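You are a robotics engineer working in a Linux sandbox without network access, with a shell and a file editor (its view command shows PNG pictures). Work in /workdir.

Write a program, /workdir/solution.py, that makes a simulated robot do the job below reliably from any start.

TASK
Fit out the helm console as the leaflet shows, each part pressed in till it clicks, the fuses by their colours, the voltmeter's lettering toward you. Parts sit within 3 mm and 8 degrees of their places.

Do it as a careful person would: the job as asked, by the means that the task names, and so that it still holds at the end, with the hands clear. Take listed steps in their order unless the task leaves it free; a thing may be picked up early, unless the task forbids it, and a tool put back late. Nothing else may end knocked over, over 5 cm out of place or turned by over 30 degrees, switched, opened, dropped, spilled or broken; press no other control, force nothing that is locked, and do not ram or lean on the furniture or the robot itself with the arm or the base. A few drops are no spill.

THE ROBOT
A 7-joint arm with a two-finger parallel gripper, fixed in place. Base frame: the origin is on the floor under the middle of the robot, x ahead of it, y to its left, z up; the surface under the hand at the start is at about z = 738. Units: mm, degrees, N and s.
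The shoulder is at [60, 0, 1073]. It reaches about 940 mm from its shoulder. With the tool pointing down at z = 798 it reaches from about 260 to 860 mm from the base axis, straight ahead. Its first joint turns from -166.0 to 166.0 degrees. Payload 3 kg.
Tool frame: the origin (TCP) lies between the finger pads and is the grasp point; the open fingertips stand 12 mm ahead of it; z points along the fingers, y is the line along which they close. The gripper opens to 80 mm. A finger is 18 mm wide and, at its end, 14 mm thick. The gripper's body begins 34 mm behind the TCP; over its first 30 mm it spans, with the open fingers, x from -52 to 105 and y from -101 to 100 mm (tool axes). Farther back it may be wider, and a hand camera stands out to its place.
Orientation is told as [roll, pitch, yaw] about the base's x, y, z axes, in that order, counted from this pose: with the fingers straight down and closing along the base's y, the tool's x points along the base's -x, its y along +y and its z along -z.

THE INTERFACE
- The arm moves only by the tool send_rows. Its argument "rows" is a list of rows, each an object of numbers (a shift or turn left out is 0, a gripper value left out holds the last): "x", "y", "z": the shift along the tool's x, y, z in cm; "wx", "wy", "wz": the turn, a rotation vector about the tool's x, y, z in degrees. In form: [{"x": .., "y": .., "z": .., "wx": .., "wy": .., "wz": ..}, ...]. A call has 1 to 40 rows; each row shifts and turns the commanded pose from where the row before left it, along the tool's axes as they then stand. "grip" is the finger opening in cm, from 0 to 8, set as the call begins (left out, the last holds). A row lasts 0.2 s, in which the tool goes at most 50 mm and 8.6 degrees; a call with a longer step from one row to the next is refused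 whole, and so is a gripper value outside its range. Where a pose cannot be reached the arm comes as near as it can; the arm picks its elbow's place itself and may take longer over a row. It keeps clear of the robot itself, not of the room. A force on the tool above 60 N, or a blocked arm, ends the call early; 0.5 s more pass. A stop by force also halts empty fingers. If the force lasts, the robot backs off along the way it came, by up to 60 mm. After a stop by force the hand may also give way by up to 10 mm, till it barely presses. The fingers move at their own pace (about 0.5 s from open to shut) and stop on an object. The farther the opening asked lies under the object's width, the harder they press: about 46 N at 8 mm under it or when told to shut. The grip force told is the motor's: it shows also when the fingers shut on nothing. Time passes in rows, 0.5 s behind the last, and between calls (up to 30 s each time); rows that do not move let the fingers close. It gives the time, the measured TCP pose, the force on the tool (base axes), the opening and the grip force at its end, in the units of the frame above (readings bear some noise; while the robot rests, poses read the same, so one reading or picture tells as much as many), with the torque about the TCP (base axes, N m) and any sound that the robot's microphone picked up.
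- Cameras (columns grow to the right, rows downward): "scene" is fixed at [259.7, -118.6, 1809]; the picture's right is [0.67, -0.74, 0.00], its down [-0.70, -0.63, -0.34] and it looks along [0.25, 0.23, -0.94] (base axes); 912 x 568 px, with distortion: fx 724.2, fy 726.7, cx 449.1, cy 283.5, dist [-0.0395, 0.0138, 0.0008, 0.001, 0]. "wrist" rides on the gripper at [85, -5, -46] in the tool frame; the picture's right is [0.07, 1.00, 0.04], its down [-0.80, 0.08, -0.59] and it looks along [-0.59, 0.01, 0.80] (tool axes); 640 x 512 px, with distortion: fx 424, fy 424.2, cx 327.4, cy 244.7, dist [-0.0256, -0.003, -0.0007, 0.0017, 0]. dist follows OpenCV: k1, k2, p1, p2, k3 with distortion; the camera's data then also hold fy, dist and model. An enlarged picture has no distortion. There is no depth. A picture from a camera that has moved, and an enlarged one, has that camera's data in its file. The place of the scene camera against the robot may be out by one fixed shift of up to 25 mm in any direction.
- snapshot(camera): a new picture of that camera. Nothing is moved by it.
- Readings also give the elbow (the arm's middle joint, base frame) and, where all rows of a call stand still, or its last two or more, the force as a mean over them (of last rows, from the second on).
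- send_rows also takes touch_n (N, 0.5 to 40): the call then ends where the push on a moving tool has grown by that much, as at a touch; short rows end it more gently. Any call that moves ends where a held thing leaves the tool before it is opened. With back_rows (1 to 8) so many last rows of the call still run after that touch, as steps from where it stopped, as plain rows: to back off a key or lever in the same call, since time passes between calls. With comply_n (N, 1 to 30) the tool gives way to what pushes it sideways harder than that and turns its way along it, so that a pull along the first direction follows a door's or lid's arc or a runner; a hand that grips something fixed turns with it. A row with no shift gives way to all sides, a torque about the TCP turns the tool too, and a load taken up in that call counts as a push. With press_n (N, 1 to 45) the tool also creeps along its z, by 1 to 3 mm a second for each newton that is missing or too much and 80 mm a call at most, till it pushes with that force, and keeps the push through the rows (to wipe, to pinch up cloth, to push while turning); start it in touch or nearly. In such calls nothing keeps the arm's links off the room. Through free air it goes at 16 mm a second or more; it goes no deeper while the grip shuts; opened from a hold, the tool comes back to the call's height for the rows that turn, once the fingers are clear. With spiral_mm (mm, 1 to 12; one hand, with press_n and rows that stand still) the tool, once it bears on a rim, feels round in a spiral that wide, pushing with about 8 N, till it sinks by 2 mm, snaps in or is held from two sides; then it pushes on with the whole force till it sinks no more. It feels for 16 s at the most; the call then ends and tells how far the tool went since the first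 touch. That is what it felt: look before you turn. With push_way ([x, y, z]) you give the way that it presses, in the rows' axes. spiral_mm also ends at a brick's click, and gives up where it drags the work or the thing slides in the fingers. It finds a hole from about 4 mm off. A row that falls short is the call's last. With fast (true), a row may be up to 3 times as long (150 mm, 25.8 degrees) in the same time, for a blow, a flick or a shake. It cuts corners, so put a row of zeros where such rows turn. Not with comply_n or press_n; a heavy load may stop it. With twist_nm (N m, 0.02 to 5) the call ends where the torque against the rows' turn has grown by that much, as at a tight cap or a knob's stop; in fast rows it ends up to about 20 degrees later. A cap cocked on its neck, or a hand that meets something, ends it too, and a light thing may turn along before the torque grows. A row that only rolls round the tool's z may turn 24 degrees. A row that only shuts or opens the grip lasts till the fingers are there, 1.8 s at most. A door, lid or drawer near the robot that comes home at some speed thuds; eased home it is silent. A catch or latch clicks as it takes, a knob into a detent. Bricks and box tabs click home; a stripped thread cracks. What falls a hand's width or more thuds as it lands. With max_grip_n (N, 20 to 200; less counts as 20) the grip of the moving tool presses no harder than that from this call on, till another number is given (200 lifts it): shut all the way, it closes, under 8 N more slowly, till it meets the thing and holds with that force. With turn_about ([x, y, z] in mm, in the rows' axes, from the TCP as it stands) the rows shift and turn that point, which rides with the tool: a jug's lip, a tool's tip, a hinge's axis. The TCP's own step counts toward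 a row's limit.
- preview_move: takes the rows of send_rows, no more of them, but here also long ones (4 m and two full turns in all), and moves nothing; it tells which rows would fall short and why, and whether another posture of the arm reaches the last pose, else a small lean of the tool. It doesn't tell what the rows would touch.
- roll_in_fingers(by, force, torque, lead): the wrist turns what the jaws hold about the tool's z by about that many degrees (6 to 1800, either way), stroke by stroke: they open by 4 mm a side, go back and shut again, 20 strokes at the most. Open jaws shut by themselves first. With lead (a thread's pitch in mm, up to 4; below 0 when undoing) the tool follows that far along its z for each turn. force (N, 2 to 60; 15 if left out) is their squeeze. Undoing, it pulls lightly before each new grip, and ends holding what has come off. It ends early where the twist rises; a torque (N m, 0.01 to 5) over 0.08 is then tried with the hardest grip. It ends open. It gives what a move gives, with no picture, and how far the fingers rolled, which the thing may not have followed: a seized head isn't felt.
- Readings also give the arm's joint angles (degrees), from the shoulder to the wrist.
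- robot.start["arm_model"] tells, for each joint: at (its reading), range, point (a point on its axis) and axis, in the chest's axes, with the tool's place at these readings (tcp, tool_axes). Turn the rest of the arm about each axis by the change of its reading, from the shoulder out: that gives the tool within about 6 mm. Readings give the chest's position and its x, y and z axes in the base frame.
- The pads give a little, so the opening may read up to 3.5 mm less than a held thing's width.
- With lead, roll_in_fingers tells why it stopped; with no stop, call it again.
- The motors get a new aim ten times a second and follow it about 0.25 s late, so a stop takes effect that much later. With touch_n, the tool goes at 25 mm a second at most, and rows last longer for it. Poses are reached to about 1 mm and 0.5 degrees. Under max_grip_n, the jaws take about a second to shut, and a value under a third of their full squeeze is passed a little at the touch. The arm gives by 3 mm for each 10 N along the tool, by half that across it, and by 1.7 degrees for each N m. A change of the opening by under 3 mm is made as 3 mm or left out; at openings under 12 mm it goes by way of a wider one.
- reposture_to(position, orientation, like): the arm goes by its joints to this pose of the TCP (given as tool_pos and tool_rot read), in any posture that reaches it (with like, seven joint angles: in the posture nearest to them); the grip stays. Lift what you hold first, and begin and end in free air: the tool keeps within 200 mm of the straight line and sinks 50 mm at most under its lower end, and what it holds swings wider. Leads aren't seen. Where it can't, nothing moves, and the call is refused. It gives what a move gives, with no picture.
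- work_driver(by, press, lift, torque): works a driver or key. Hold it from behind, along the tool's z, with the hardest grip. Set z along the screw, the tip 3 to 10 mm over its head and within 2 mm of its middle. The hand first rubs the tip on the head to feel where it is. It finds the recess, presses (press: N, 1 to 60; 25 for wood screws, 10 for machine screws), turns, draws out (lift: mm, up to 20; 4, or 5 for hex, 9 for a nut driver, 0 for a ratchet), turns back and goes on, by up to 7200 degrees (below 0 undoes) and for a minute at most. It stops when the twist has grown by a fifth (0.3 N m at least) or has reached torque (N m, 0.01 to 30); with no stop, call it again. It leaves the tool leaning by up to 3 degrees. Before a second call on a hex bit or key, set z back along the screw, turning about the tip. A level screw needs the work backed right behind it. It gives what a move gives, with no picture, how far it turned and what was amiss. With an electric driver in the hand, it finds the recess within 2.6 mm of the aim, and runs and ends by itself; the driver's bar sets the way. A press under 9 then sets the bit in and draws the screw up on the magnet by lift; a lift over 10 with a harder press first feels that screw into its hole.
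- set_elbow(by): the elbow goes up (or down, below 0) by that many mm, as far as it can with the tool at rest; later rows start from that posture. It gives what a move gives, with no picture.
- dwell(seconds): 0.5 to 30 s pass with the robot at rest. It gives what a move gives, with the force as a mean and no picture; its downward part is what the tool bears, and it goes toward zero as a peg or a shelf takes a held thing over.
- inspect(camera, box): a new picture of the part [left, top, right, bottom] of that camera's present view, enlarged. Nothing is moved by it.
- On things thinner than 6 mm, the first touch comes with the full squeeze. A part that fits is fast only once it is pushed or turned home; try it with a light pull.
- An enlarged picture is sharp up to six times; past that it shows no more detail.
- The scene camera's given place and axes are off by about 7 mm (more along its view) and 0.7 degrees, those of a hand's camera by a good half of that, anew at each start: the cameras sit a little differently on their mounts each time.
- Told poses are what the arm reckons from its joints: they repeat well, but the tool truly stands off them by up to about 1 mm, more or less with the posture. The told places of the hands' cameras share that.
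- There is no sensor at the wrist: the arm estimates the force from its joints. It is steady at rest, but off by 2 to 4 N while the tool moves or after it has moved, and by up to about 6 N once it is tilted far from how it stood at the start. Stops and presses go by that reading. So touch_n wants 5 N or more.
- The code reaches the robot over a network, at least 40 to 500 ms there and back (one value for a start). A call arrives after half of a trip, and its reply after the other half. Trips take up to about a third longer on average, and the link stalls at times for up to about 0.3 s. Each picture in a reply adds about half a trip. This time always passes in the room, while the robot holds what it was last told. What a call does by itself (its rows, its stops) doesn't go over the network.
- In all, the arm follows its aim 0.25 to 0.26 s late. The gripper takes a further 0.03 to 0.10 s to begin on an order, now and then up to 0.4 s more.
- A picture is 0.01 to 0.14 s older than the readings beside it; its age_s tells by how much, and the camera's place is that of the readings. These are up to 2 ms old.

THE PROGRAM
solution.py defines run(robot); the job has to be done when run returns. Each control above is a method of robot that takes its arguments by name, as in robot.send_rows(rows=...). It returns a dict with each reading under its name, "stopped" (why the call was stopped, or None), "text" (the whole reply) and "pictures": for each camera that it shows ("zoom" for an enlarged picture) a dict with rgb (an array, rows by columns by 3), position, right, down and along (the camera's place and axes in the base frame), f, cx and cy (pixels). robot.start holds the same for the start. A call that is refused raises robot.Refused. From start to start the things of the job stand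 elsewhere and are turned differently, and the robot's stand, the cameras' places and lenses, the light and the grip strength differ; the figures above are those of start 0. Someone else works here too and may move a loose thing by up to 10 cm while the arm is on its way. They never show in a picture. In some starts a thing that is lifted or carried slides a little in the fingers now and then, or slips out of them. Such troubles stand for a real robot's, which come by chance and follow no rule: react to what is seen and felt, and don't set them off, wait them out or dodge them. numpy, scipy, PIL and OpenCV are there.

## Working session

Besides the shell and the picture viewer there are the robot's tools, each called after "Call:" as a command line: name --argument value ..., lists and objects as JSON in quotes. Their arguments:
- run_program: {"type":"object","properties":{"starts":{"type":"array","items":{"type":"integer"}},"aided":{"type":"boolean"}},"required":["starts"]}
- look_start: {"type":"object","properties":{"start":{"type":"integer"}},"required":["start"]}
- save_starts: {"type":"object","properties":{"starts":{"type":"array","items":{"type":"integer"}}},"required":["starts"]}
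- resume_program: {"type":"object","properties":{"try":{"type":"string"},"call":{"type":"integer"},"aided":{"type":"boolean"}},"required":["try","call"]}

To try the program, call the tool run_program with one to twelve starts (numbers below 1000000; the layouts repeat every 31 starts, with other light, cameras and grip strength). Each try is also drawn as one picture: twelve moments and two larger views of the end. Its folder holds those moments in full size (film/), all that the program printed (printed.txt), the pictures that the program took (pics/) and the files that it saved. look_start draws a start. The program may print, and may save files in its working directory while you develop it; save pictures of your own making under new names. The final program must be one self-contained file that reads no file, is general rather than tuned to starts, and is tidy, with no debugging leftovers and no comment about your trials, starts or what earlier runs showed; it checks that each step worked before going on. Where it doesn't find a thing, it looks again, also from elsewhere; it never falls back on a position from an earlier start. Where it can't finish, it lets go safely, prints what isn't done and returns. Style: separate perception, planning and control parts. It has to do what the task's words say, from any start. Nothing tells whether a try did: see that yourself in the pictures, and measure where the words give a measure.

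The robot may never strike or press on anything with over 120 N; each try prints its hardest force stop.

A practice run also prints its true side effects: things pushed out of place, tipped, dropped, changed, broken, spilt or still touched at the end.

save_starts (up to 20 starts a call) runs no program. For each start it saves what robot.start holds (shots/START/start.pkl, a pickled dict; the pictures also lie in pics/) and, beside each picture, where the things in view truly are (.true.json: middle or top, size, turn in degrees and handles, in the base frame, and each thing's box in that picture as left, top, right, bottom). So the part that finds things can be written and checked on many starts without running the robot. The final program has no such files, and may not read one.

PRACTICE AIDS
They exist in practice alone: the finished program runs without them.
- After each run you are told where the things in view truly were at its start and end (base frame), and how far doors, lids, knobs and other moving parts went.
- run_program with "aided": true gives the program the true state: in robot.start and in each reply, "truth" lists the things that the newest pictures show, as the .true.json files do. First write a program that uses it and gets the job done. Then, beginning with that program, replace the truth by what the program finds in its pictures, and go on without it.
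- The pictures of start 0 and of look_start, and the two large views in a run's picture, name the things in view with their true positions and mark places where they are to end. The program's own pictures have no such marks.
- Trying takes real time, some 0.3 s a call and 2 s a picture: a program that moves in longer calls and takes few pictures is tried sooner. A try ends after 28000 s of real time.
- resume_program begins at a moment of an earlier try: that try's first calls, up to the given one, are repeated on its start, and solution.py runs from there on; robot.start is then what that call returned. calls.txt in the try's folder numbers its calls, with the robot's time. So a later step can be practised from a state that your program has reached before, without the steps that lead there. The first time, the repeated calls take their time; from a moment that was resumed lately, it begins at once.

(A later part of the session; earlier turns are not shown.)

Call:
run_program --starts '[175,181,182,183,184,185]' --aided true

```text
start 175: the program ran to its end; ended at 2024 s after 1402 calls; force stops 1, the hardest at 60 N; side effects: none; picture: runs/030_start175/film.png
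truly, at the start (base frame, mm): lamp rocker middle [393.0, 233.0, 756.0], turned -7.0 degrees; lamp rocker middle [159.0, 645.0, 756.0], turned 61.0 degrees; lamp rocker middle [221.0, 568.0, 756.0], turned -9.0 degrees; horn rocker middle [119.0, 413.0, 756.0], turned 143.0 degrees; voltmeter middle [292.0, 472.0, 759.0], turned 0.0 degrees; power outlet barrel middle [313.0, 600.0, 764.0], turned 79.0 degrees; main switch grip middle [204.0, 759.0, 760.0], turned 89.0 degrees; cube relay middle [265.0, 290.0, 758.0], turned 49.0 degrees; cube relay middle [186.0, 696.0, 758.0], turned -25.0 degrees; terminal boot middle [331.0, 745.0, 754.0], turned 18.0 degrees; terminal boot middle [500.0, 132.0, 754.0], turned -1.0 degrees; blade fuse middle [769.0, 338.0, 747.0], turned -97.0 degrees; blade fuse middle [668.0, 223.0, 747.0], turned -75.0 degrees; blade fuse middle [763.0, 205.0, 747.0], turned 76.0 degrees; blade fuse middle [651.0, 339.0, 747.0], turned 47.0 degrees; blade fuse middle [664.0, 292.0, 747.0], turned -161.0 degrees
truly, at the end (base frame, mm): lamp rocker middle [398.0, 345.0, 779.0], turned -46.0 degrees; lamp rocker middle [337.0, 409.0, 779.0], turned -47.0 degrees; lamp rocker middle [367.0, 377.0, 779.0], turned -47.0 degrees; horn rocker middle [428.0, 313.0, 779.0], turned -46.0 degrees; voltmeter middle [387.0, 439.0, 780.0], turned -46.0 degrees; power outlet barrel middle [470.0, 269.0, 778.0], turned -58.0 degrees; main switch grip middle [435.0, 382.0, 801.0], turned -46.0 degrees; cube relay middle [525.0, 376.0, 802.0], turned -47.0 degrees; cube relay middle [560.0, 339.0, 802.0], turned -46.0 degrees; terminal boot middle [485.0, 337.0, 802.0], turned -117.0 degrees; terminal boot middle [519.0, 301.0, 802.0], turned -138.0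 degrees; blade fuse middle [411.0, 538.0, 747.0], turned 48.0 degrees; blade fuse middle [438.0, 467.0, 798.0], turned 133.0 degrees; blade fuse middle [454.0, 450.0, 798.0], turned -46.0 degrees; blade fuse middle [470.0, 434.0, 798.0], turned -46.0 degrees; blade fuse middle [486.0, 417.0, 798.0], turned -47.0 degrees
red fuse: the part slipped out of the fingers
red fuse: the fingertips missed the part
red fuse: the fingertips missed the part
black voltmeter: the part slipped out of the fingers
black rocker: the part slipped out of the fingers
Not fitted: red fuse

start 181: the program ran to its end; ended at 1797 s after 1247 calls; force stops 1, the hardest at 60 N; side effects: none; picture: runs/030_start181/film.png
truly, at the start (base frame, mm): lamp rocker middle [453.0, 525.0, 755.0], turned -148.0 degrees; lamp rocker middle [491.0, 17.0, 755.0], turned 180.0 degrees; lamp rocker middle [711.0, 583.0, 755.0], turned -109.0 degrees; horn rocker middle [536.0, 327.0, 755.0], turned -39.0 degrees; voltmeter middle [378.0, 464.0, 757.0], turned -167.0 degrees; power outlet barrel middle [481.0, 125.0, 763.0], turned 117.0 degrees; main switch grip middle [477.0, 404.0, 759.0], turned 135.0 degrees; cube relay middle [741.0, 204.0, 757.0], turned -75.0 degrees; cube relay middle [602.0, 338.0, 757.0], turned -148.0 degrees; terminal boot middle [437.0, 313.0, 753.0], turned 74.0 degrees; terminal boot middle [610.0, 548.0, 753.0], turned 46.0 degrees; blade fuse middle [778.0, -36.0, 745.0], turned 76.0 degrees; blade fuse middle [763.0, 55.0, 745.0], turned -146.0 degrees; blade fuse middle [781.0, -167.0, 745.0], turned 150.0 degrees; blade fuse middle [520.0, -92.0, 745.0], turned -86.0 degrees; blade fuse middle [523.0, -187.0, 745.0], turned -166.0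 degrees
truly, at the end (base frame, mm): lamp rocker middle [539.0, 243.0, 779.0], turned 95.0 degrees; lamp rocker middle [544.0, 197.0, 779.0], turned -85.0 degrees; lamp rocker middle [548.0, 151.0, 779.0], turned 95.0 degrees; horn rocker middle [552.0, 105.0, 779.0], turned -85.0 degrees; voltmeter middle [601.0, 236.0, 780.0], turned -85.0 degrees; power outlet barrel middle [558.0, 40.0, 777.0], turned -63.0 degrees; main switch grip middle [603.0, 157.0, 801.0], turned -85.0 degrees; cube relay middle [674.0, 92.0, 803.0], turned 95.0 degrees; cube relay middle [678.0, 41.0, 803.0], turned -85.0 degrees; terminal boot middle [614.0, 87.0, 802.0], turned -10.0 degrees; terminal boot middle [619.0, 35.0, 802.0], turned -156.0 degrees; blade fuse middle [659.0, 249.0, 799.0], turned -85.0 degrees; blade fuse middle [662.0, 225.0, 799.0], turned -85.0 degrees; blade fuse middle [664.0, 201.0, 799.0], turned -85.0 degrees; blade fuse middle [666.0, 177.0, 799.0], turned -86.0 degrees; blade fuse middle [668.0, 153.0, 799.0], turned -85.0 degrees
green fuse: the part has moved
black relay: the part slipped out of the fingers
red switch grip: the part slipped out of the fingers
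red switch grip: the stray part did not come
red switch grip: the stray part did not come
black rocker: the part slipped out of the fingers
black rocker: the part is not as it was seen
All parts are pressed home.

start 182: the program ran to its end; ended at 2218 s after 1551 calls; force stops 0; side effects: none; picture: runs/030_start182/film.png
truly, at the start (base frame, mm): lamp rocker middle [803.0, -349.0, 746.0], turned 69.0 degrees; lamp rocker middle [600.0, -224.0, 746.0], turned -92.0 degrees; lamp rocker middle [789.0, -151.0, 746.0], turned 134.0 degrees; horn rocker middle [288.0, -385.0, 746.0], turned -137.0 degrees; voltmeter middle [582.0, -283.0, 748.0], turned 42.0 degrees; power outlet barrel middle [382.0, -279.0, 753.0], turned -121.0 degrees; main switch grip middle [727.0, -372.0, 750.0], turned -153.0 degrees; cube relay middle [772.0, -216.0, 748.0], turned 2.0 degrees; cube relay middle [704.0, -423.0, 748.0], turned 72.0 degrees; terminal boot middle [762.0, -101.0, 744.0], turned 157.0 degrees; terminal boot middle [247.0, -767.0, 744.0], turned -113.0 degrees; blade fuse middle [215.0, -596.0, 737.0], turned -50.0 degrees; blade fuse middle [410.0, -672.0, 737.0], turned -62.0 degrees; blade fuse middle [130.0, -658.0, 737.0], turned -44.0 degrees; blade fuse middle [351.0, -706.0, 737.0], turned -143.0 degrees; blade fuse middle [347.0, -644.0, 737.0], turned 32.0 degrees
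truly, at the end (base frame, mm): lamp rocker middle [803.0, -349.0, 746.0], turned 69.0 degrees; lamp rocker middle [445.0, -399.0, 768.0], turned -140.0 degrees; lamp rocker middle [478.0, -372.0, 768.0], turned -140.0 degrees; horn rocker middle [511.0, -344.0, 768.0], turned 40.0 degrees; voltmeter middle [537.0, -395.0, 769.0], turned -140.0 degrees; power outlet barrel middle [367.0, -466.0, 767.0], turned 123.0 degrees; main switch grip middle [479.0, -438.0, 789.0], turned 40.0 degrees; cube relay middle [467.0, -526.0, 790.0], turned -140.0 degrees; cube relay middle [567.0, -195.0, 748.0], turned -125.0 degrees; terminal boot middle [432.0, -484.0, 790.0], turned 104.0 degrees; terminal boot middle [395.0, -515.0, 790.0], turned 136.0 degrees; blade fuse middle [579.0, -432.0, 787.0], turned 40.0 degrees; blade fuse middle [562.0, -446.0, 786.0], turned -143.0 degrees; blade fuse middle [544.0, -460.0, 787.0], turned -137.0 degrees; blade fuse middle [527.0, -475.0, 786.0], turned -139.0 degrees; blade fuse middle [510.0, -490.0, 786.0], turned -140.0 degrees
red fuse: the arm stopped on its way: the held thing left the tool; the commanded pose is now the measured one
clear cover: the part has moved
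black relay: the arm stopped on its way: the held thing left the tool; the commanded pose is now the measured one
red switch grip: the part is not as it was seen
red switch grip: the part slipped out of the fingers
black voltmeter: the part slipped out of the fingers
black boot: the part slipped out of the fingers
black boot: the part is not as it was seen
black boot: the part is not as it was seen
black outlet: the part slipped out of the fingers
Not fitted: black relay, red rocker

start 183: the program ran to its end; ended at 3841 s after 2468 calls; force stops 2, the hardest at 60 N; side effects: none; picture: runs/030_start183/film.png
truly, at the start (base frame, mm): lamp rocker middle [72.0, 695.0, 755.0], turned -60.0 degrees; lamp rocker middle [482.0, 569.0, 755.0], turned 32.0 degrees; lamp rocker middle [312.0, 605.0, 755.0], turned -141.0 degrees; horn rocker middle [144.0, 618.0, 755.0], turned -137.0 degrees; voltmeter middle [442.0, 630.0, 758.0], turned 98.0 degrees; power outlet barrel middle [428.0, 182.0, 763.0], turned 170.0 degrees; main switch grip middle [225.0, 402.0, 759.0], turned 176.0 degrees; cube relay middle [220.0, 679.0, 757.0], turned 137.0 degrees; cube relay middle [74.0, 549.0, 757.0], turned 54.0 degrees; terminal boot middle [363.0, 762.0, 753.0], turned -45.0 degrees; terminal boot middle [556.0, 509.0, 753.0], turned 37.0 degrees; blade fuse middle [541.0, 225.0, 746.0], turned 41.0 degrees; blade fuse middle [626.0, 400.0, 746.0], turned 94.0 degrees; blade fuse middle [601.0, 286.0, 746.0], turned -88.0 degrees; blade fuse middle [539.0, 278.0, 746.0], turned -155.0 degrees; blade fuse middle [559.0, 122.0, 746.0], turned -87.0 degrees
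truly, at the end (base frame, mm): lamp rocker middle [387.0, 386.0, 778.0], turned 131.0 degrees; lamp rocker middle [358.0, 418.0, 778.0], turned -49.0 degrees; lamp rocker middle [330.0, 451.0, 778.0], turned -48.0 degrees; horn rocker middle [416.0, 354.0, 778.0], turned 132.0 degrees; voltmeter middle [380.0, 479.0, 779.0], turned -48.0 degrees; power outlet barrel middle [456.0, 309.0, 776.0], turned 31.0 degrees; main switch grip middle [425.0, 421.0, 799.0], turned -48.0 degrees; cube relay middle [546.0, 375.0, 800.0], turned 132.0 degrees; cube relay middle [514.0, 412.0, 800.0], turned -48.0 degrees; terminal boot middle [472.0, 375.0, 800.0], turned -118.0 degrees; terminal boot middle [505.0, 338.0, 800.0], turned 83.0 degrees; blade fuse middle [462.0, 471.0, 796.0], turned -47.0 degrees; blade fuse middle [432.0, 504.0, 796.0], turned -49.0 degrees; blade fuse middle [447.0, 488.0, 796.0], turned -49.0 degrees; blade fuse middle [417.0, 522.0, 797.0], turned -48.0 degrees; blade fuse middle [477.0, 454.0, 797.0], turned -50.0 degrees
red fuse: the part slipped out of the fingers
black relay: the part slipped out of the fingers
black relay: the stray part did not come
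black relay: the stray part did not come
black relay: the arm stopped on its way: the held thing left the tool; the commanded pose is now the measured one
black relay: the robot refused a move
black relay: the robot refused a move
black relay: the arm stopped on its way: the held thing left the tool; the commanded pose is now the measured one
black relay: the part slipped out of the fingers
black relay: the stray part did not come
black relay: the stray part did not come
black relay: the stray part did not come
black relay: the stray part did not come
black relay: the stray part did not come
black relay: the stray part did not come
black relay: the stray part did not come
black voltmeter: the part slipped out of the fingers
red boot: the part slipped out of the fingers
black rocker: the part slipped out of the fingers
black rocker: the stray part did not come
red rocker: the arm stopped on its way: the held thing left the tool; the commanded pose is now the measured one
All parts are pressed home.

start 184: the program ran to its end; ended at 2910 s after 1883 calls; force stops 1, the hardest at 60 N; side effects: none; picture: runs/030_start184/film.png
truly, at the start (base frame, mm): lamp rocker middle [421.0, 268.0, 751.0], turned 172.0 degrees; lamp rocker middle [394.0, 570.0, 751.0], turned -20.0 degrees; lamp rocker middle [475.0, 743.0, 751.0], turned 103.0 degrees; horn rocker middle [846.0, 148.0, 751.0], turned -179.0 degrees; voltmeter middle [641.0, 202.0, 753.0], turned 4.0 degrees; main switch grip middle [338.0, 426.0, 755.0], turned 171.0 degrees; cube relay middle [605.0, 575.0, 753.0], turned 106.0 degrees; cube relay middle [234.0, 702.0, 753.0], turned 22.0 degrees; terminal boot middle [463.0, 645.0, 749.0], turned 175.0 degrees; terminal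 boot middle [394.0, 804.0, 749.0], turned -49.0 degrees; blade fuse middle [724.0, 325.0, 741.0], turned 131.0 degrees; blade fuse middle [759.0, 371.0, 741.0], turned 11.0 degrees; blade fuse middle [869.0, 301.0, 741.0], turned -116.0 degrees; blade fuse middle [581.0, 182.0, 741.0], turned 96.0 degrees; blade fuse middle [722.0, 227.0, 754.0], turned 116.0 degrees; fuse cover middle [824.0, 287.0, 753.0], turned -37.0 degrees
truly, at the end (base frame, mm): lamp rocker middle [492.0, 381.0, 775.0], turned -45.0 degrees; lamp rocker middle [459.0, 414.0, 775.0], turned 135.0 degrees; lamp rocker middle [426.0, 446.0, 775.0], turned 135.0 degrees; horn rocker middle [525.0, 349.0, 775.0], turned 136.0 degrees; voltmeter middle [478.0, 480.0, 776.0], turned -45.0 degrees; power outlet barrel middle [571.0, 304.0, 773.0], turned 163.0 degrees; main switch grip middle [530.0, 421.0, 797.0], turned -44.0 degrees; cube relay middle [663.0, 381.0, 798.0], turned -44.0 degrees; cube relay middle [625.0, 418.0, 799.0], turned -44.0 degrees; terminal boot middle [584.0, 376.0, 798.0], turned 39.0 degrees; terminal boot middle [621.0, 339.0, 798.0], turned 81.0 degrees; blade fuse middle [514.0, 528.0, 795.0], turned -45.0 degrees; blade fuse middle [531.0, 510.0, 794.0], turned -45.0 degrees; blade fuse middle [548.0, 493.0, 794.0], turned 135.0 degrees; blade fuse middle [565.0, 477.0, 794.0], turned -45.0 degrees; blade fuse middle [582.0, 460.0, 794.0], turned -44.0 degrees
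green fuse: the part slipped out of the fingers
red fuse: the part slipped out of the fingers
red switch grip: the part slipped out of the fingers
black voltmeter: the part slipped out of the fingers
black rocker: the part slipped out of the fingers
black rocker: the part slipped out of the fingers
red rocker: the part slipped out of the fingers
black outlet: the part slipped out of the fingers
All parts are pressed home.

start 185: the program ran to its end; ended at 4721 s after 3032 calls; force stops 0; side effects: none; picture: runs/030_start185/film.png
truly, at the start (base frame, mm): lamp rocker middle [537.0, -116.0, 752.0], turned -79.0 degrees; lamp rocker middle [842.0, -48.0, 752.0], turned -134.0 degrees; lamp rocker middle [544.0, 123.0, 752.0], turned -158.0 degrees; horn rocker middle [853.0, -126.0, 752.0], turned 36.0 degrees; voltmeter middle [828.0, 276.0, 755.0], turned 72.0 degrees; power outlet barrel middle [718.0, -382.0, 760.0], turned -163.0 degrees; main switch grip middle [537.0, 300.0, 756.0], turned 178.0 degrees; cube relay middle [818.0, 24.0, 754.0], turned -73.0 degrees; cube relay middle [787.0, 198.0, 754.0], turned 105.0 degrees; terminal boot middle [560.0, 347.0, 750.0], turned 117.0 degrees; terminal boot middle [653.0, 262.0, 750.0], turned -79.0 degrees; blade fuse middle [730.0, -250.0, 743.0], turned 46.0 degrees; blade fuse middle [685.0, -297.0, 743.0], turned 137.0 degrees; blade fuse middle [663.0, -378.0, 743.0], turned -149.0 degrees; blade fuse middle [812.0, -214.0, 743.0], turned 69.0 degrees; blade fuse middle [563.0, -236.0, 755.0], turned 84.0 degrees
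truly, at the end (base frame, mm): lamp rocker middle [641.0, 5.0, 775.0], turned -87.0 degrees; lamp rocker middle [643.0, -40.0, 775.0], turned 93.0 degrees; lamp rocker middle [638.0, 50.0, 775.0], turned 93.0 degrees; horn rocker middle [645.0, -85.0, 775.0], turned 93.0 degrees; voltmeter middle [697.0, 40.0, 776.0], turned -87.0 degrees; power outlet barrel middle [648.0, -147.0, 774.0], turned 102.0 degrees; main switch grip middle [696.0, -36.0, 797.0], turned -87.0 degrees; cube relay middle [519.0, 4.0, 758.0], turned 112.0 degrees; cube relay middle [762.0, -101.0, 799.0], turned -87.0 degrees; terminal boot middle [705.0, -104.0, 798.0], turned 32.0 degrees; terminal boot middle [707.0, -155.0, 798.0], turned 75.0 degrees; blade fuse middle [757.0, -19.0, 794.0], turned 93.0 degrees; blade fuse middle [755.0, 27.0, 794.0], turned -87.0 degrees; blade fuse middle [756.0, 4.0, 795.0], turned -88.0 degrees; blade fuse middle [754.0, 50.0, 794.0], turned 93.0 degrees; blade fuse middle [759.0, -43.0, 795.0], turned -87.0 degrees
green fuse: the part slipped out of the fingers
clear cover: the part has moved
black relay: the part slipped out of the fingers
black relay: the stray part did not come
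black relay: the stray part did not come
black relay: the stray part did not come
black relay: the stray part did not come
black relay: the part slipped out of the fingers
black relay: the stray part did not come
black relay: the stray part did not come
black relay: the stray part did not come
black relay: the stray part did not come
black relay: the stray part did not come
black relay: the stray part did not come
black relay: the stray part did not come
black relay: the stray part did not come
black relay: the stray part did not come
black relay: the stray part did not come
black relay: the stray part did not come
black relay: the stray part did not come
black relay: the stray part did not come
black relay: the stray part did not come
black voltmeter: the part slipped out of the fingers
black rocker: the part slipped out of the fingers
red rocker: the grasp missed
red rocker: the part slipped out of the fingers
black outlet: the part slipped out of the fingers
Not fitted: black relay
```

```bash
cd /workdir; ls; wc -l src/*; ls runs | tail -20; cat dev/sm; cat dev/lg
```

```text
dev
pics
runs
shots
solution.py
src
start0
   183 src/a_geometry.py
   159 src/b_kit.py
   240 src/c_vision.py
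   439 src/d_things.py
   308 src/e_planning.py
   362 src/f_grasps.py
   146 src/g_arm.py
   472 src/h_job.py
  2309 total
026_start169
026_start170
026_start171
026_start172
026_start173
026_start174
027_start165
028_start175
028_start176
028_start177
028_start178
028_start179
028_start180
029_start180
030_start175
030_start181
030_start182
030_start183
030_start184
030_start185
#!/bin/bash
# sm run : setbacks and oddities
for d in /workdir/runs/$1*; do echo "== $(basename $d) $(grep -c 'SEAT.*True' $d/log.txt) $(tail -1 $d/log.txt|cut -c1-22) takes $(grep -c 'BEGIN take' $d/log.txt) drags $(grep -c 'BEGIN drag' $d/log.txt) press $(grep -c 'BEGIN press' $d/log.txt) scans $(grep -c SCAN $d/log.txt)"; awk '/PLAN/{p=$3" "$4} /SETBACK/{print "  "p": "$0} /INHAND/{ if($NF<0.3) print "  "p": "$0; else {s=$0; sub(/.*origin \[/,"",s); sub(/\].*/,"",s); split(s,v," "); if(v[1]^2+v[2]^2+v[3]^2>5) print "  "p": "$0}}' $d/log.txt | sed 's/  */ /g; s/SETBACK //' | cut -c1-110; done
#!/bin/bash
# lg run from to : log lines between call numbers
awk -v a=${2:-0} -v b=${3:-99999} '{n=substr($1,2,length($1)-2)+0; if(n>=a&&n<=b)print}' /workdir/runs/$1*/log.txt | sed 's/  */ /g; s/\[ /[/g; s/ \]/]/g; s/stopped in row/@/; s/array//g' | cut -c1-${W:-200}
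```

```bash
cd /workdir; cat src/a_geometry.py src/b_kit.py
```

```text
"""Fits out the helm console in the leaflet's order.

The file has five parts: geometry, the kit's shapes, perception, planning and control.
Lengths are in mm, angles in degrees; a pose is a 4 x 4 matrix in the base frame.
"""
import contextlib
import functools
import itertools
from dataclasses import dataclass, replace

import cv2
import numpy as np
from scipy import ndimage
from scipy.sparse.csgraph import dijkstra
from scipy.spatial import ConvexHull, KDTree
from scipy.spatial.transform import Rotation

# ======================================================================================
# Geometry
# ======================================================================================

X, Y, Z = np.eye(3)


def unit(v):
    v = np.asarray(v, float)
    return v / np.maximum(np.linalg.norm(v, axis=-1, keepdims=True), 1e-12)


def pose_of(rotation=np.eye(3), position=(0, 0, 0)):
    pose = np.eye(4)
    pose[:3, :3], pose[:3, 3] = rotation, position
    return pose


def shift(*offset):
    return pose_of(position=np.hstack(offset))


def turn(axis, degrees):
    return pose_of(Rotation.from_rotvec(unit(axis) * degrees, degrees=True).as_matrix())


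def twist(six):
    """The pose of a shift (first three numbers) and a rotation vector (last three)."""
    return pose_of(Rotation.from_rotvec(six[3:6], degrees=True).as_matrix(), six[:3])


def inverse(pose):
    return pose_of(pose[:3, :3].T, -pose[:3, :3].T @ pose[:3, 3])


def apply(pose, points):
    return np.asarray(points, float) @ pose[:3, :3].T + pose[:3, 3]


def nudged(pose, six):
    """The pose shifted, and turned about its own origin, along the base axes."""
    return pose_of(twist(six)[:3, :3] @ pose[:3, :3], pose[:3, 3] + six[:3])


def difference(start, end):
    """The six numbers with which nudged() takes start to end."""
    spin = Rotation.from_matrix(end[:3, :3] @ start[:3, :3].T).as_rotvec(degrees=True)
    return np.hstack([end[:3, 3] - start[:3, 3], spin])


def apart(a, b):
    """Distance and angle between two poses."""
    six = difference(a, b)
    return np.linalg.norm(six[:3]), np.linalg.norm(six[3:])


def heading(v):
    return np.degrees(np.arctan2(v[1], v[0]))


def angle_between(a, b):
    return np.degrees(np.arccos(np.clip(unit(a) @ unit(b), -1, 1)))


def rectangle(width, depth, z, at=(0, 0)):
    signs = np.array([(-1, -1), (1, -1), (1, 1), (-1, 1)])
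    return np.c_[signs * (width / 2, depth / 2) + at, np.full(4, z)]


def circle(diameter, z, at=(0, 0), corners=32):
    a = np.linspace(0, 2 * np.pi, corners, endpoint=False)
    return np.c_[np.c_[np.cos(a), np.sin(a)] * diameter / 2 + at, np.full(corners, z)]


def block(width, depth, low, high, at=(0, 0), radius=0.0):
    """Corner points of an upright box, its edges rounded by radius."""
    core = np.vstack([rectangle(width - 2 * radius, depth - 2 * radius, z, at)
                      for z in (low + radius, high - radius)])
    if not radius:
        return core
    octant = unit([v for v in itertools.product(range(5), repeat=3)
                   if sum(v) == min(4, 1 + round(radius * 1.3))])
    outward = np.sign(core - core.mean(0))
    return (core[:, None] + radius * outward[:, None] * octant).reshape(-1, 3)


def barrel(*rings, at=(0, 0)):
    """Corner points of an upright round body, from (diameter, z) pairs."""
    return np.vstack([circle(diameter, z, at) for diameter, z in rings])


def box_around(points, pose=np.eye(4), margin=0.0):
    """The box (pose, half sizes) around points that are given in a frame."""
    low, high = points.min(0), points.max(0)
    return pose @ shift((low + high) / 2), (high - low) / 2 + margin


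class Shape:
    """A rigid thing made of convex solids, with flat outlines (holes, labels) on its faces."""

    def __init__(self, solids, outlines=()):
        self.solids, self.outlines = list(solids), list(outlines)
        self.points = np.vstack(self.solids + self.outlines)
        self.planes, edges, normals, first = [], [], [], 0
        for solid in self.solids:
            hull = ConvexHull(solid)
            self.planes.append(np.unique(hull.equations.round(5), axis=0))
            for face, neighbours in enumerate(hull.neighbors):
                for corner, other in enumerate(neighbours):
                    pair = hull.equations[[face, other], :3]
                    if face < other and pair[0] @ pair[1] < 0.9999:
                        edges.append(first + np.delete(hull.simplices[face], corner))
                        normals.append(pair)
            first += len(solid)
        for ring in self.outlines:
            normal = unit(np.cross(ring[1] - ring[0], ring[2] - ring[1]))
            edges += [(first + k, first + (k + 1) % len(ring)) for k in range(len(ring))]
            normals += [(normal, normal)] * len(ring)
            first += len(ring)
        self.edges, self.normals = np.array(edges), np.array(normals)
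        bend = np.sum(self.normals[:, 0] * self.normals[:, 1], axis=1)
        self.sharp = (bend < 0.6) | (bend > 0.9999)
        self.low, self.high = self.points.min(0), self.points.max(0)
        self.middle = (self.low + self.high) / 2
        self.radius = np.linalg.norm(self.points - self.middle, axis=1).max()
        self.balls = np.array([(*s.mean(0), np.linalg.norm(s - s.mean(0), axis=1).max())
                               for s in self.solids])

    def scaled(self, factor):
        return Shape([s * factor for s in self.solids], [o * factor for o in self.outlines])

    def hides(self, points, eye):
        """Which points this shape hides from the eye (all in the shape's frame)."""
        hidden = np.zeros(len(points), bool)
        if not len(points):
            return hidden
        middle = points.mean(0)
        span, off_ray = np.linalg.norm(points - middle, axis=1).max(), self.balls[:, :3] - middle
        off_ray -= np.outer(np.maximum(off_ray @ unit(eye - middle), 0), unit(eye - middle))
        for near in np.flatnonzero(np.linalg.norm(off_ray, axis=1) < span + self.balls[:, 3]):
            planes = self.planes[near]
            outside = points @ planes[:, :3].T + planes[:, 3] + 0.04
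            rate = (eye - points) @ planes[:, :3].T + 1e-12
            crossing = -outside / rate
            enters = np.where(rate < 0, crossing, 0).max(1, initial=0)
            leaves = np.where(rate > 0, crossing, 1).min(1, initial=1)
            hidden |= enters < leaves
        return hidden

    def seen_edges(self, eye, count):
        """Evenly spread samples of the edges seen from the eye: (edge number, share along it)."""
        a, b = self.points[self.edges.T]
        facing = np.einsum('eki,ei->ek', self.normals, eye - a) > 0
        shown = np.flatnonzero((facing[:, 0] != facing[:, 1]) | (self.sharp & facing[:, 0]))
        length = np.linalg.norm(np.cross(b[shown] - a[shown], unit(eye - a[shown])), axis=1)
        ends = np.cumsum(length)
        spots = (np.arange(count) + 0.5) / count * ends[-1]
        which = np.searchsorted(ends, spots)
        edge, share = shown[which], (ends[which] - spots) / length[which]
        clear = ~self.hides(self.edge_points(edge, share)[0], eye)
        return edge[clear], share[clear]

    def edge_points(self, edge, share):
        """Places and directions of edge samples."""
        a, b = self.points[self.edges[edge].T]
        return a + share[:, None] * (b - a), unit(b - a)
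from a_geometry import *  # BUILD-DROP


# ======================================================================================
# The kit at its nominal size; its true scale is measured on the console
# ======================================================================================

PANEL = (276, 196, 40)      # the console's frame: middle of the panel, x right, y back, z up
FUSE_BLOCK, MAIN_SWITCH, METER_HOLE, OUTLET_HOLE = (-52, 62), (-14, -2), (-92, 3), (97, -57)
FUSE_SLOTS = [(-100 + 24 * k, 62) for k in range(5)]
RELAY_SOCKETS = [(56, 62), (108, 62)]
POSTS = {'red': (56, 3), 'black': (108, 3)}
ROCKER_HOLES = [(-105 + 46 * k, -57) for k in range(4)]
COLOUR_MARKS = [rectangle(16, 4.1, 12.1, (x, 50.1)) for x, _ in FUSE_SLOTS]
CUT_OUTS = ([rectangle(21.8, 37.8, 0, at) for at in ROCKER_HOLES]
            + [rectangle(46.8, 27.2, 0, METER_HOLE), circle(30, 0, OUTLET_HOLE)])
CONSOLE = Shape(
    [block(*PANEL[:2], -PANEL[2], 0), block(40, 36, 0, 13, MAIN_SWITCH),
     block(138, 38, 0, 2.2, FUSE_BLOCK), block(128, 28, 2.2, 12, FUSE_BLOCK)]
    + [block(32, 32, 0, 12, at) for at in RELAY_SOCKETS]
    + [barrel((26, 0), (26, 6), at=at) for at in POSTS.values()]
    + [barrel((6, 6), (6, 20), (4, 21), at=at) for at in POSTS.values()],
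    CUT_OUTS + COLOUR_MARKS)
FEET = Shape([block(16, 24, -40, -35, (x, y)) for x in (-146, 146) for y in (-69, 69)])
LEAFLET_SIZE, LEAFLET_LEAN = (424, 304), turn(X, -30)
LEAFLET = Shape([apply(LEAFLET_LEAN, block(LEAFLET_SIZE[0], 2, 0, LEAFLET_SIZE[1]))])
CARD_SLOTS = [(-60 + 30 * k, 0, 12.3) for k in range(5)]


def spigot(width, depth, length, lead):
    """A box below z = 0 whose lower end is chamfered."""
    return np.vstack([block(width, depth, lead - length, 0),
                      rectangle(width - 3, depth - 3, -length)])


@dataclass(eq=False)
class Kind:
    """A kind of part. Its frame lies on its seat when it is fitted, with z up.

    holds: (axis along which the fingers close, solid that they take or None for the whole).
    finger_floor: how low the fingers may reach on the part while it is being fitted.
    entry: how far it travels from the seat's rim till it is home.
    lead: how far it has to sink from the seat's rim to count as entered.
    play: about how far off its seat it may be aimed and still go in.
    spins: its turns about z that look the same (0 for a round part).
    soft: whether it squashes in a hard grip.
    """
    name: str
    shape: Shape
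    colours: tuple
    holds: tuple = ()
    finger_floor: float = 0
    entry: float = 0
    lead: float = 0
    play: float = 1.2
    spins: int = 2
    soft: bool = False

    def scaled(self, factor):
        return replace(self, shape=self.shape.scaled(factor), entry=self.entry * factor,
                       lead=self.lead * factor, finger_floor=self.finger_floor * factor)

    def twins(self):
        count = self.spins or 12
        return [turn(Z, 360 * k / count) for k in range(count)]

    @property
    def squeeze(self):
        """The force with which the fingers may hold it."""
        return 22 if self.soft else 200

    @property
    def stands(self):
        """Whether its lower end is wide enough to stand on."""
        foot = self.shape.points[self.shape.points[:, 2] < self.shape.low[2] + 0.1]
        return np.ptp(foot[:, :2], axis=0).min() > 4

    def rests(self):
        """The poses in which the part can lie on a level surface at z = 0, upright first."""
        solids = self.shape.solids
        weight = np.average([(s.min(0) + s.max(0)) / 2 for s in solids], axis=0,
                            weights=[ConvexHull(s).volume for s in solids])
        points = np.vstack(solids) - weight
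        planes = ConvexHull(points).equations
        downs = [-Z]
        for *down, offset in planes[np.argsort(-planes[:, 3])]:
            across = np.linalg.svd([down])[2][1:]
            feet = (points[points @ down + offset > -0.03] @ across.T).astype(np.float32)
            if cv2.pointPolygonTest(cv2.convexHull(feet), (0, 0), True) < 0.5 or -offset > 50:
                continue
            if not self.spins:
                down = np.array([np.hypot(*down[:2]), 0, down[2]])
            if all(angle_between(twin[:3, :3] @ down, known) > 20
                   for twin in self.twins() for known in downs):
                downs.append(down)
        poses = [turn(np.cross(Z, d) if abs(d[2]) < 0.999 else Y, angle_between(d, -Z))
                 for d in downs]
        return [shift(-apply(p, self.shape.middle)[:2], -apply(p, self.shape.points)[:, 2].min())
                @ p for p in poses]


KINDS = [
    Kind('fuse', Shape([block(4.45, 18.5, 0, 10.45, radius=0.4),
                        block(5.35, 19.1, 10.45, 12.4, radius=0.4)]
                       + [block(0.85, 5.3, -6.6, 0, (0, y)) for y in (-4.7, 4.7)]),
         ('red', 'yellow', 'green', 'blue'), ((1, 0), (0, 0), (2, None)), -1.8, 6.6, 1.0),
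    Kind('cover', Shape([block(134.6, 34.6, 0, 27.8)], [rectangle(80, 10, 27.9)]),
         ('clear',), ((1, 0), (2, None)), 11, 9.8, 6.2, play=0.55),
    Kind('relay', Shape([block(27.8, 27.8, 0, 24.8, radius=1.2)]
                        + [block(6.25, 0.85, -10.6, 0, (x, y)) for x in (-6, 6) for y in (-8, 8)]),
         ('black',), ((1, 0), (0, 0), (2, None)), 3, 10.6, 1.6),
    Kind('switch grip', Shape([spigot(10.2, 16.3, 11.1, 2), barrel((32, 0), (32, 5)),
                               block(10, 32, 5, 21, radius=1.9)]),
         ('red',), ((0, 2), (1, 2), (2, None)), 6, 11.1, 4),
    Kind('voltmeter', Shape([spigot(45, 26, 18, 2.4), block(49.8, 30.8, 0, 11.1, radius=1.4)],
                            [rectangle(40, 17, 11.2, (0, 3.5))]),
         ('black',), ((1, 1), (0, 1), (2, None)), 2.2, 18, 5.5, spins=1),
    Kind('boot', Shape([barrel((21, 0), (21, 13), (19.7, 16.6), (17.8, 18.5), (13, 20))]),
         ('red', 'black'), ((1, 0), (2, None)), 4, 15, 5, play=0.55, spins=0, soft=True),
    Kind('rocker', Shape([spigot(20.2, 36.4, 24.3, 2.3), block(25, 46, 0, 2.9, radius=0.8),
                          block(20.5, 40.1, 2.9, 14.7, radius=3), block(12, 4, 14.7, 15.2)]),
         ('red', 'black'), ((1, 2), (0, 2), (1, 0), (0, 0), (2, None)), 4.3, 24.3, 6),
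    Kind('outlet', Shape([barrel((25.4, -25.7), (28.2, -23.3), (28.2, 0)),
                          barrel((37, 0), (37, 3)), barrel((31.3, 3), (31.3, 14.1))],
                         [circle(21, 14.1)]),
         ('black',), ((1, 2), (2, None)), 5, 25.7, 6, spins=0),
    Kind('fuse card', Shape([block(160, 44, 0, 12)]), ('white',)),
]


@dataclass(eq=False)
class Seat:
    """Where a part of some kind and colour belongs, in the console's frame."""
    kind: Kind
    colour: str
    place: np.ndarray
    part: 'Thing' = None    # what has been set into it
    done: bool = False      # whether that is pressed home

    def __str__(self):
        return f'{self.colour} {self.kind.name}'

    def takes(self, part):
        return part.kind is self.kind and part.colour == self.colour


def leaflet_steps(kinds, scale, fuse_colours):
    """The seats, step by step as the leaflet lists them."""
    steps = [[('fuse', colour, at, 12) for colour, at in zip(fuse_colours, FUSE_SLOTS)][::-1],
             [('cover', 'clear', FUSE_BLOCK, 2.2)],
             [('relay', 'black', at, 12) for at in RELAY_SOCKETS],
             [('switch grip', 'red', MAIN_SWITCH, 13), ('voltmeter', 'black', METER_HOLE, 0)],
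             [('boot', colour, at, 6) for colour, at in POSTS.items()],
             [('rocker', colour, at, 0)
              for colour, at in zip(('black', 'black', 'black', 'red'), ROCKER_HOLES)],
             [('outlet', 'black', OUTLET_HOLE, 0)]]
    return [[Seat(kinds[name], colour, scale * np.array([*at, z])) for name, colour, at, z in step]
            for step in steps]
```

```bash
cd /workdir; cat src/c_vision.py
```

```text
from b_kit import *  # BUILD-DROP


# ======================================================================================
# Perception: pictures, and fitting shapes to their edges
# ======================================================================================

class View:
    """A picture without lens distortion, and the camera's pose corrected by its mount error."""

    def __init__(self, picture, mount=np.eye(4), blockers=()):
        axes = np.column_stack([picture[name] for name in ('right', 'down', 'along')])
        self.told = pose_of(Rotation.from_matrix(axes).as_matrix(), picture['position'])
        self.pose = self.told @ mount
        self.blockers = list(blockers)          # (shape, pose) of what may hide other things
        self.focal = np.array([picture['f'], picture.get('fy', picture['f'])])
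        self.centre = np.array([picture['cx'], picture['cy']])
        self.rgb = np.ascontiguousarray(picture['rgb'], np.uint8)
        self.size = np.array(self.rgb.shape[1::-1])
        if picture.get('dist') is not None:
            lens = np.diag([*self.focal, 1])
            lens[:2, 2] = self.centre
            maps = cv2.initUndistortRectifyMap(lens, np.asarray(picture['dist'], float), None,
                                               lens, self.rgb.shape[1::-1], cv2.CV_32F)
            self.rgb = cv2.remap(self.rgb, *maps, cv2.INTER_CUBIC, borderMode=cv2.BORDER_REPLICATE)
        self.smooth = cv2.GaussianBlur(self.rgb.astype(np.float32), (0, 0), 0.9)

    @property
    def eye(self):
        return self.pose[:3, 3]

    def project(self, points):
        local = apply(inverse(self.pose), points)
        return local[..., :2] / np.maximum(local[..., 2:], 1) * self.focal + self.centre

    def on_level(self, pixels, z):
        """Where the rays of these pixels meet the level z."""
        flat = (np.asarray(pixels, float) - self.centre) / self.focal
        rays = flat @ self.pose[:3, :2].T + self.pose[:3, 2]
        return self.eye + rays * (z - self.eye[2]) / np.minimum(rays[..., 2:], -1e-3)

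    def pixels_per_mm(self, point):
        return self.focal[0] / max((point - self.eye) @ self.pose[:3, 2], 60)

    def shows(self, points):
        """Which points lie in the picture and behind none of its blockers."""
        pixels = self.project(points)
        shown = np.all((pixels > 3) & (pixels < self.size - 4), axis=-1)
        for shape, pose in self.blockers:
            back = inverse(pose)
            shown[shown] = ~shape.hides(apply(back, points[shown]), apply(back, self.eye))
        return shown

    def sample(self, pixels):
        """Colours at a grid (rows x columns x 2) of pixel places."""
        return cv2.remap(self.smooth, pixels.astype(np.float32), None, cv2.INTER_LINEAR,
                         borderMode=cv2.BORDER_REPLICATE)

    def slopes(self, pixels, normals, reach):
        """Colour slope along each normal, at whole pixels from -reach - 1 to reach + 1."""
        grid = pixels[:, None] + normals[:, None] * np.arange(-reach - 2, reach + 3)[:, None]
        along = normals[:, None, ::-1] * (1, -1)
        profile = sum(self.sample(grid + k * along) for k in (-2, 0, 2)) / 3
        return np.linalg.norm(profile[:, 2:] - profile[:, :-2], axis=2) / 2


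class EdgeMatch:
    """A shape's visible edge samples, each paired with the likeliest picture edge near it.

    offsets: how far off the picture's edge lies (mm); weights: how clear it is (0 to 1);
    ways: the shift of the sample in space that follows a unit offset.
    """

    def __init__(self, view, shape, pose, reach, count, scale=1.0):
        samples = shape.seen_edges(apply(inverse(pose), view.eye) / scale, count)
        points, directions = shape.edge_points(*samples)
        points, directions = apply(pose, points * scale), directions @ pose[:3, :3].T
        shown = view.shows(points)
        self.points, directions = points[shown], directions[shown]
        self.share_shown = shown.mean() if len(shown) else 0.0
        self.offsets, self.weights, self.ways = np.zeros(0), np.zeros(0), np.zeros((0, 3))
        self.pixel = 1.0
        if not shown.any():
            return
        self.pixel = 1 / view.pixels_per_mm(self.points.mean(0))
        pixels = view.project(self.points)
        normals = unit(view.project(self.points + 0.1 * directions) - pixels)[:, ::-1] * (-1, 1)
        self.ways = self.pixel * 10 * np.column_stack(
            [np.sum((view.project(self.points + 0.1 * axis) - pixels) * normals, axis=1)
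             for axis in (X, Y, Z)])
        span = max(2, int(round(reach / self.pixel)))
        slope = view.slopes(pixels, normals, span)
        before, at, after = slope[:, :-2], slope[:, 1:-1], slope[:, 2:]
        steps = np.arange(-span, span + 1)
        clearness = np.where((at >= before) & (at > after) & (at > 1.5), at / (at + 5), 0)
        best = np.arange(len(at)), (clearness * np.exp(-0.7 * (steps / span) ** 2)).argmax(1)
        curve = np.minimum(before[best] - 2 * at[best] + after[best], -1e-6)
        self.weights = clearness[best]
        fine = np.clip(0.5 * (before[best] - after[best]) / curve, -0.5, 0.5)
        self.offsets = (steps[best[1]] + fine) * self.pixel

    def effects(self, pivot, axes):
        """Change of the offsets per mm of shift and degree of turn about the given axes."""
        levers = np.radians(np.cross(self.points - pivot, self.ways))
        return np.hstack([self.ways @ axes, levers @ axes])

    def agreement(self, tolerance):
        """The share of the samples that lie on a clear edge."""
        if not len(self.offsets):
            return 0.0
        near = np.exp(-0.5 * (self.offsets / max(tolerance, self.pixel)) ** 2)
        return float(np.mean(near * np.clip((self.weights - 0.25) / 0.25, 0, 1)))


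def robust_step(effects, matches, reach, drift, spread):
    """The change of the unknowns that best explains the offsets, outliers aside."""
    offsets = np.hstack([m.offsets for m in matches])
    weights = np.hstack([m.weights for m in matches])
    noise = max(0.2 * reach, 0.4 * np.mean([m.pixel for m in matches]))
    step = np.zeros(len(drift))
    for width in (4, 3, 2, 1.5, 1, 1):
        trust = weights / (1 + ((offsets - effects @ step) / (width * noise)) ** 2) ** 2
        weighted = effects.T * trust / (3 * noise) ** 2
        step = np.linalg.solve(weighted @ effects + np.diag(spread ** -2.0),
                               weighted @ offsets - drift / spread ** 2)
    return step


def fit_pose(view, shape, pose, spread, reaches, axes=np.eye(3), count=240, pivot=None):
    """Refines a pose on a picture's edges; gives it with its agreement (0 to 1).

    spread: how far the pose may be off along and about the axes; reaches: how far to look for
    edges in each round.
    """
    spread, drift = np.maximum(spread, 1e-3), np.zeros(6)
    pivot = apply(inverse(pose), pivot) if pivot is not None else shape.middle
    for reach in reaches:
        match, middle = EdgeMatch(view, shape, pose, reach, count), apply(pose, pivot)
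        if len(match.offsets) < 8:
            return pose, 0.0
        step = robust_step(match.effects(middle, axes), [match], reach, drift, spread)
        drift += step
        pose = shift(middle) @ twist(np.hstack([axes @ step[:3], axes @ step[3:]])) \
            @ shift(-middle) @ pose
    return pose, EdgeMatch(view, shape, pose, 0.6, count).agreement(0.25)


class Plan:
    """A picture redrawn as seen from above, on a level rectangle about a frame's origin."""

    def __init__(self, view, frame, low, high, step):
        self.view, self.frame, self.low, self.step = view, frame, np.array(low, float), step
        xs, ys = (np.arange(a, b, step) for a, b in zip(low, high))
        self.places = np.dstack(np.meshgrid(xs, ys))
        pixels = view.project(self.to_space(self.places))
        self.rgb = view.sample(pixels)
        self.seen = np.all((pixels > 2) & (pixels < view.size - 3), axis=-1)
        for shape, pose in view.blockers:
            self.seen &= ~self.outline(shape, pose)

    def to_space(self, places):
        return places @ self.frame[:3, :2].T + self.frame[:3, 3]

    def to_cells(self, points):
        """Where points in space appear in the plan, as (column, row)."""
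        eye = self.view.eye
        drop = np.maximum(eye[2] - points[..., 2:], 5)
        level = eye + (points - eye) * (eye[2] - self.frame[2, 3]) / drop
        return (apply(inverse(self.frame), level)[..., :2] - self.low) / self.step

    def outline(self, shape, pose):
        """The cells that a shape covers."""
        mask = np.zeros(self.rgb.shape[:2], np.uint8)
        cells = np.clip(self.to_cells(apply(pose, shape.points)) * 4, -3e4, 3e4)
        ends = np.cumsum([len(solid) for solid in shape.solids])
        for corners in np.split(cells.round().astype(np.int32), ends)[:-1]:
            cv2.fillConvexPoly(mask, cv2.convexHull(corners), 1, shift=2)
        return mask > 0


# ======================================================================================
# Perception: the console
# ======================================================================================

ROUGH_TABLE_Z = 738         # as the task gives it; the true height is measured


def console_pattern(scale, step):
    """The panel from above: light, with dark holes and blocks."""
    half = np.array(PANEL[:2]) / 2 - 2
    pattern = np.ones((2 * half[::-1]).astype(int), np.float32)
    for shade, rings in ((0.25, CONSOLE.solids[1:]), (0.0, CUT_OUTS)):
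        for ring in rings:
            cv2.fillConvexPoly(pattern, cv2.convexHull((ring[:, :2] + half).astype(np.int32)), shade)
    return cv2.resize(pattern, None, fx=scale / step, fy=scale / step, interpolation=cv2.INTER_AREA)


def find_console(view, table_z):
    """Seeks the console in a picture; gives its pose and scale, or None."""
    step, half = 5.0, 450
    middle = view.on_level(view.centre, table_z + PANEL[2])
    plan = Plan(view, shift(middle), (-half, -half), (half + 1, half + 1), step / 2)
    grey = plan.rgb.mean(2)
    grey = cv2.GaussianBlur(np.where(plan.seen, grey, np.median(grey)), (0, 0), 1.2)[::2, ::2]
    grey = grey + 2.0 * (np.indices(grey.shape).sum(0) % 2).astype(np.float32)
    patterns = {scale: console_pattern(scale, step) for scale in (0.88, 0.94, 1.0, 1.06, 1.12)}
    found = []
    for yaw in range(0, 360, 4):
        spin = cv2.getRotationMatrix2D((half / step, half / step), yaw, 1)
        turned = cv2.warpAffine(grey, spin, grey.shape, borderMode=cv2.BORDER_REFLECT)
        for scale, pattern in patterns.items():
            _, score, _, corner = cv2.minMaxLoc(
                cv2.matchTemplate(turned, pattern, cv2.TM_CCOEFF_NORMED))
            place = (corner + (np.array(pattern.shape[::-1]) - 1) / 2) * step - half
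            found.append((score, shift(middle) @ turn(Z, yaw) @ shift(place, 0), scale))
    score, pose, scale = max(found, key=lambda f: f[0])
    if score < 0.45:
        return None
    pose, scale, _, agreement = calibrate([view], pose, scale, (8, 6, 4, 3, 2))
    return (pose, scale) if agreement > 0.45 else None


def calibrate(views, pose, scale, reaches):
    """Fits the console's pose and scale and the camera's mount error to several pictures."""
    spread = np.array([30, 30, 8, 0.05, 0.05, 10, 3, 3, 6, 0.4, 0.4, 0.4, 0.1])
    drift = np.zeros(13)
    drift[6:12] = difference(np.eye(4), inverse(views[0].told) @ views[0].pose)
    for reach in reaches:
        matches, effects = [], []
        for view in views:
            view.pose = view.told @ twist(drift[6:12])
            match = EdgeMatch(view, CONSOLE, pose, reach, 900, scale)
            growth = np.sum(match.ways * (match.points - pose[:3, 3]), axis=1) / scale
            effects.append(np.c_[match.effects(pose[:3, 3], np.eye(3)),
                                 -match.effects(view.eye, view.pose[:3, :3]), growth])
            matches.append(match)
        step = robust_step(np.vstack(effects), matches, reach, drift, spread)
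        drift += step
        pose, scale = nudged(pose, step[:6]), scale + step[12]
    return pose, scale, twist(drift[6:12]), min(m.agreement(0.4) for m in matches)
```

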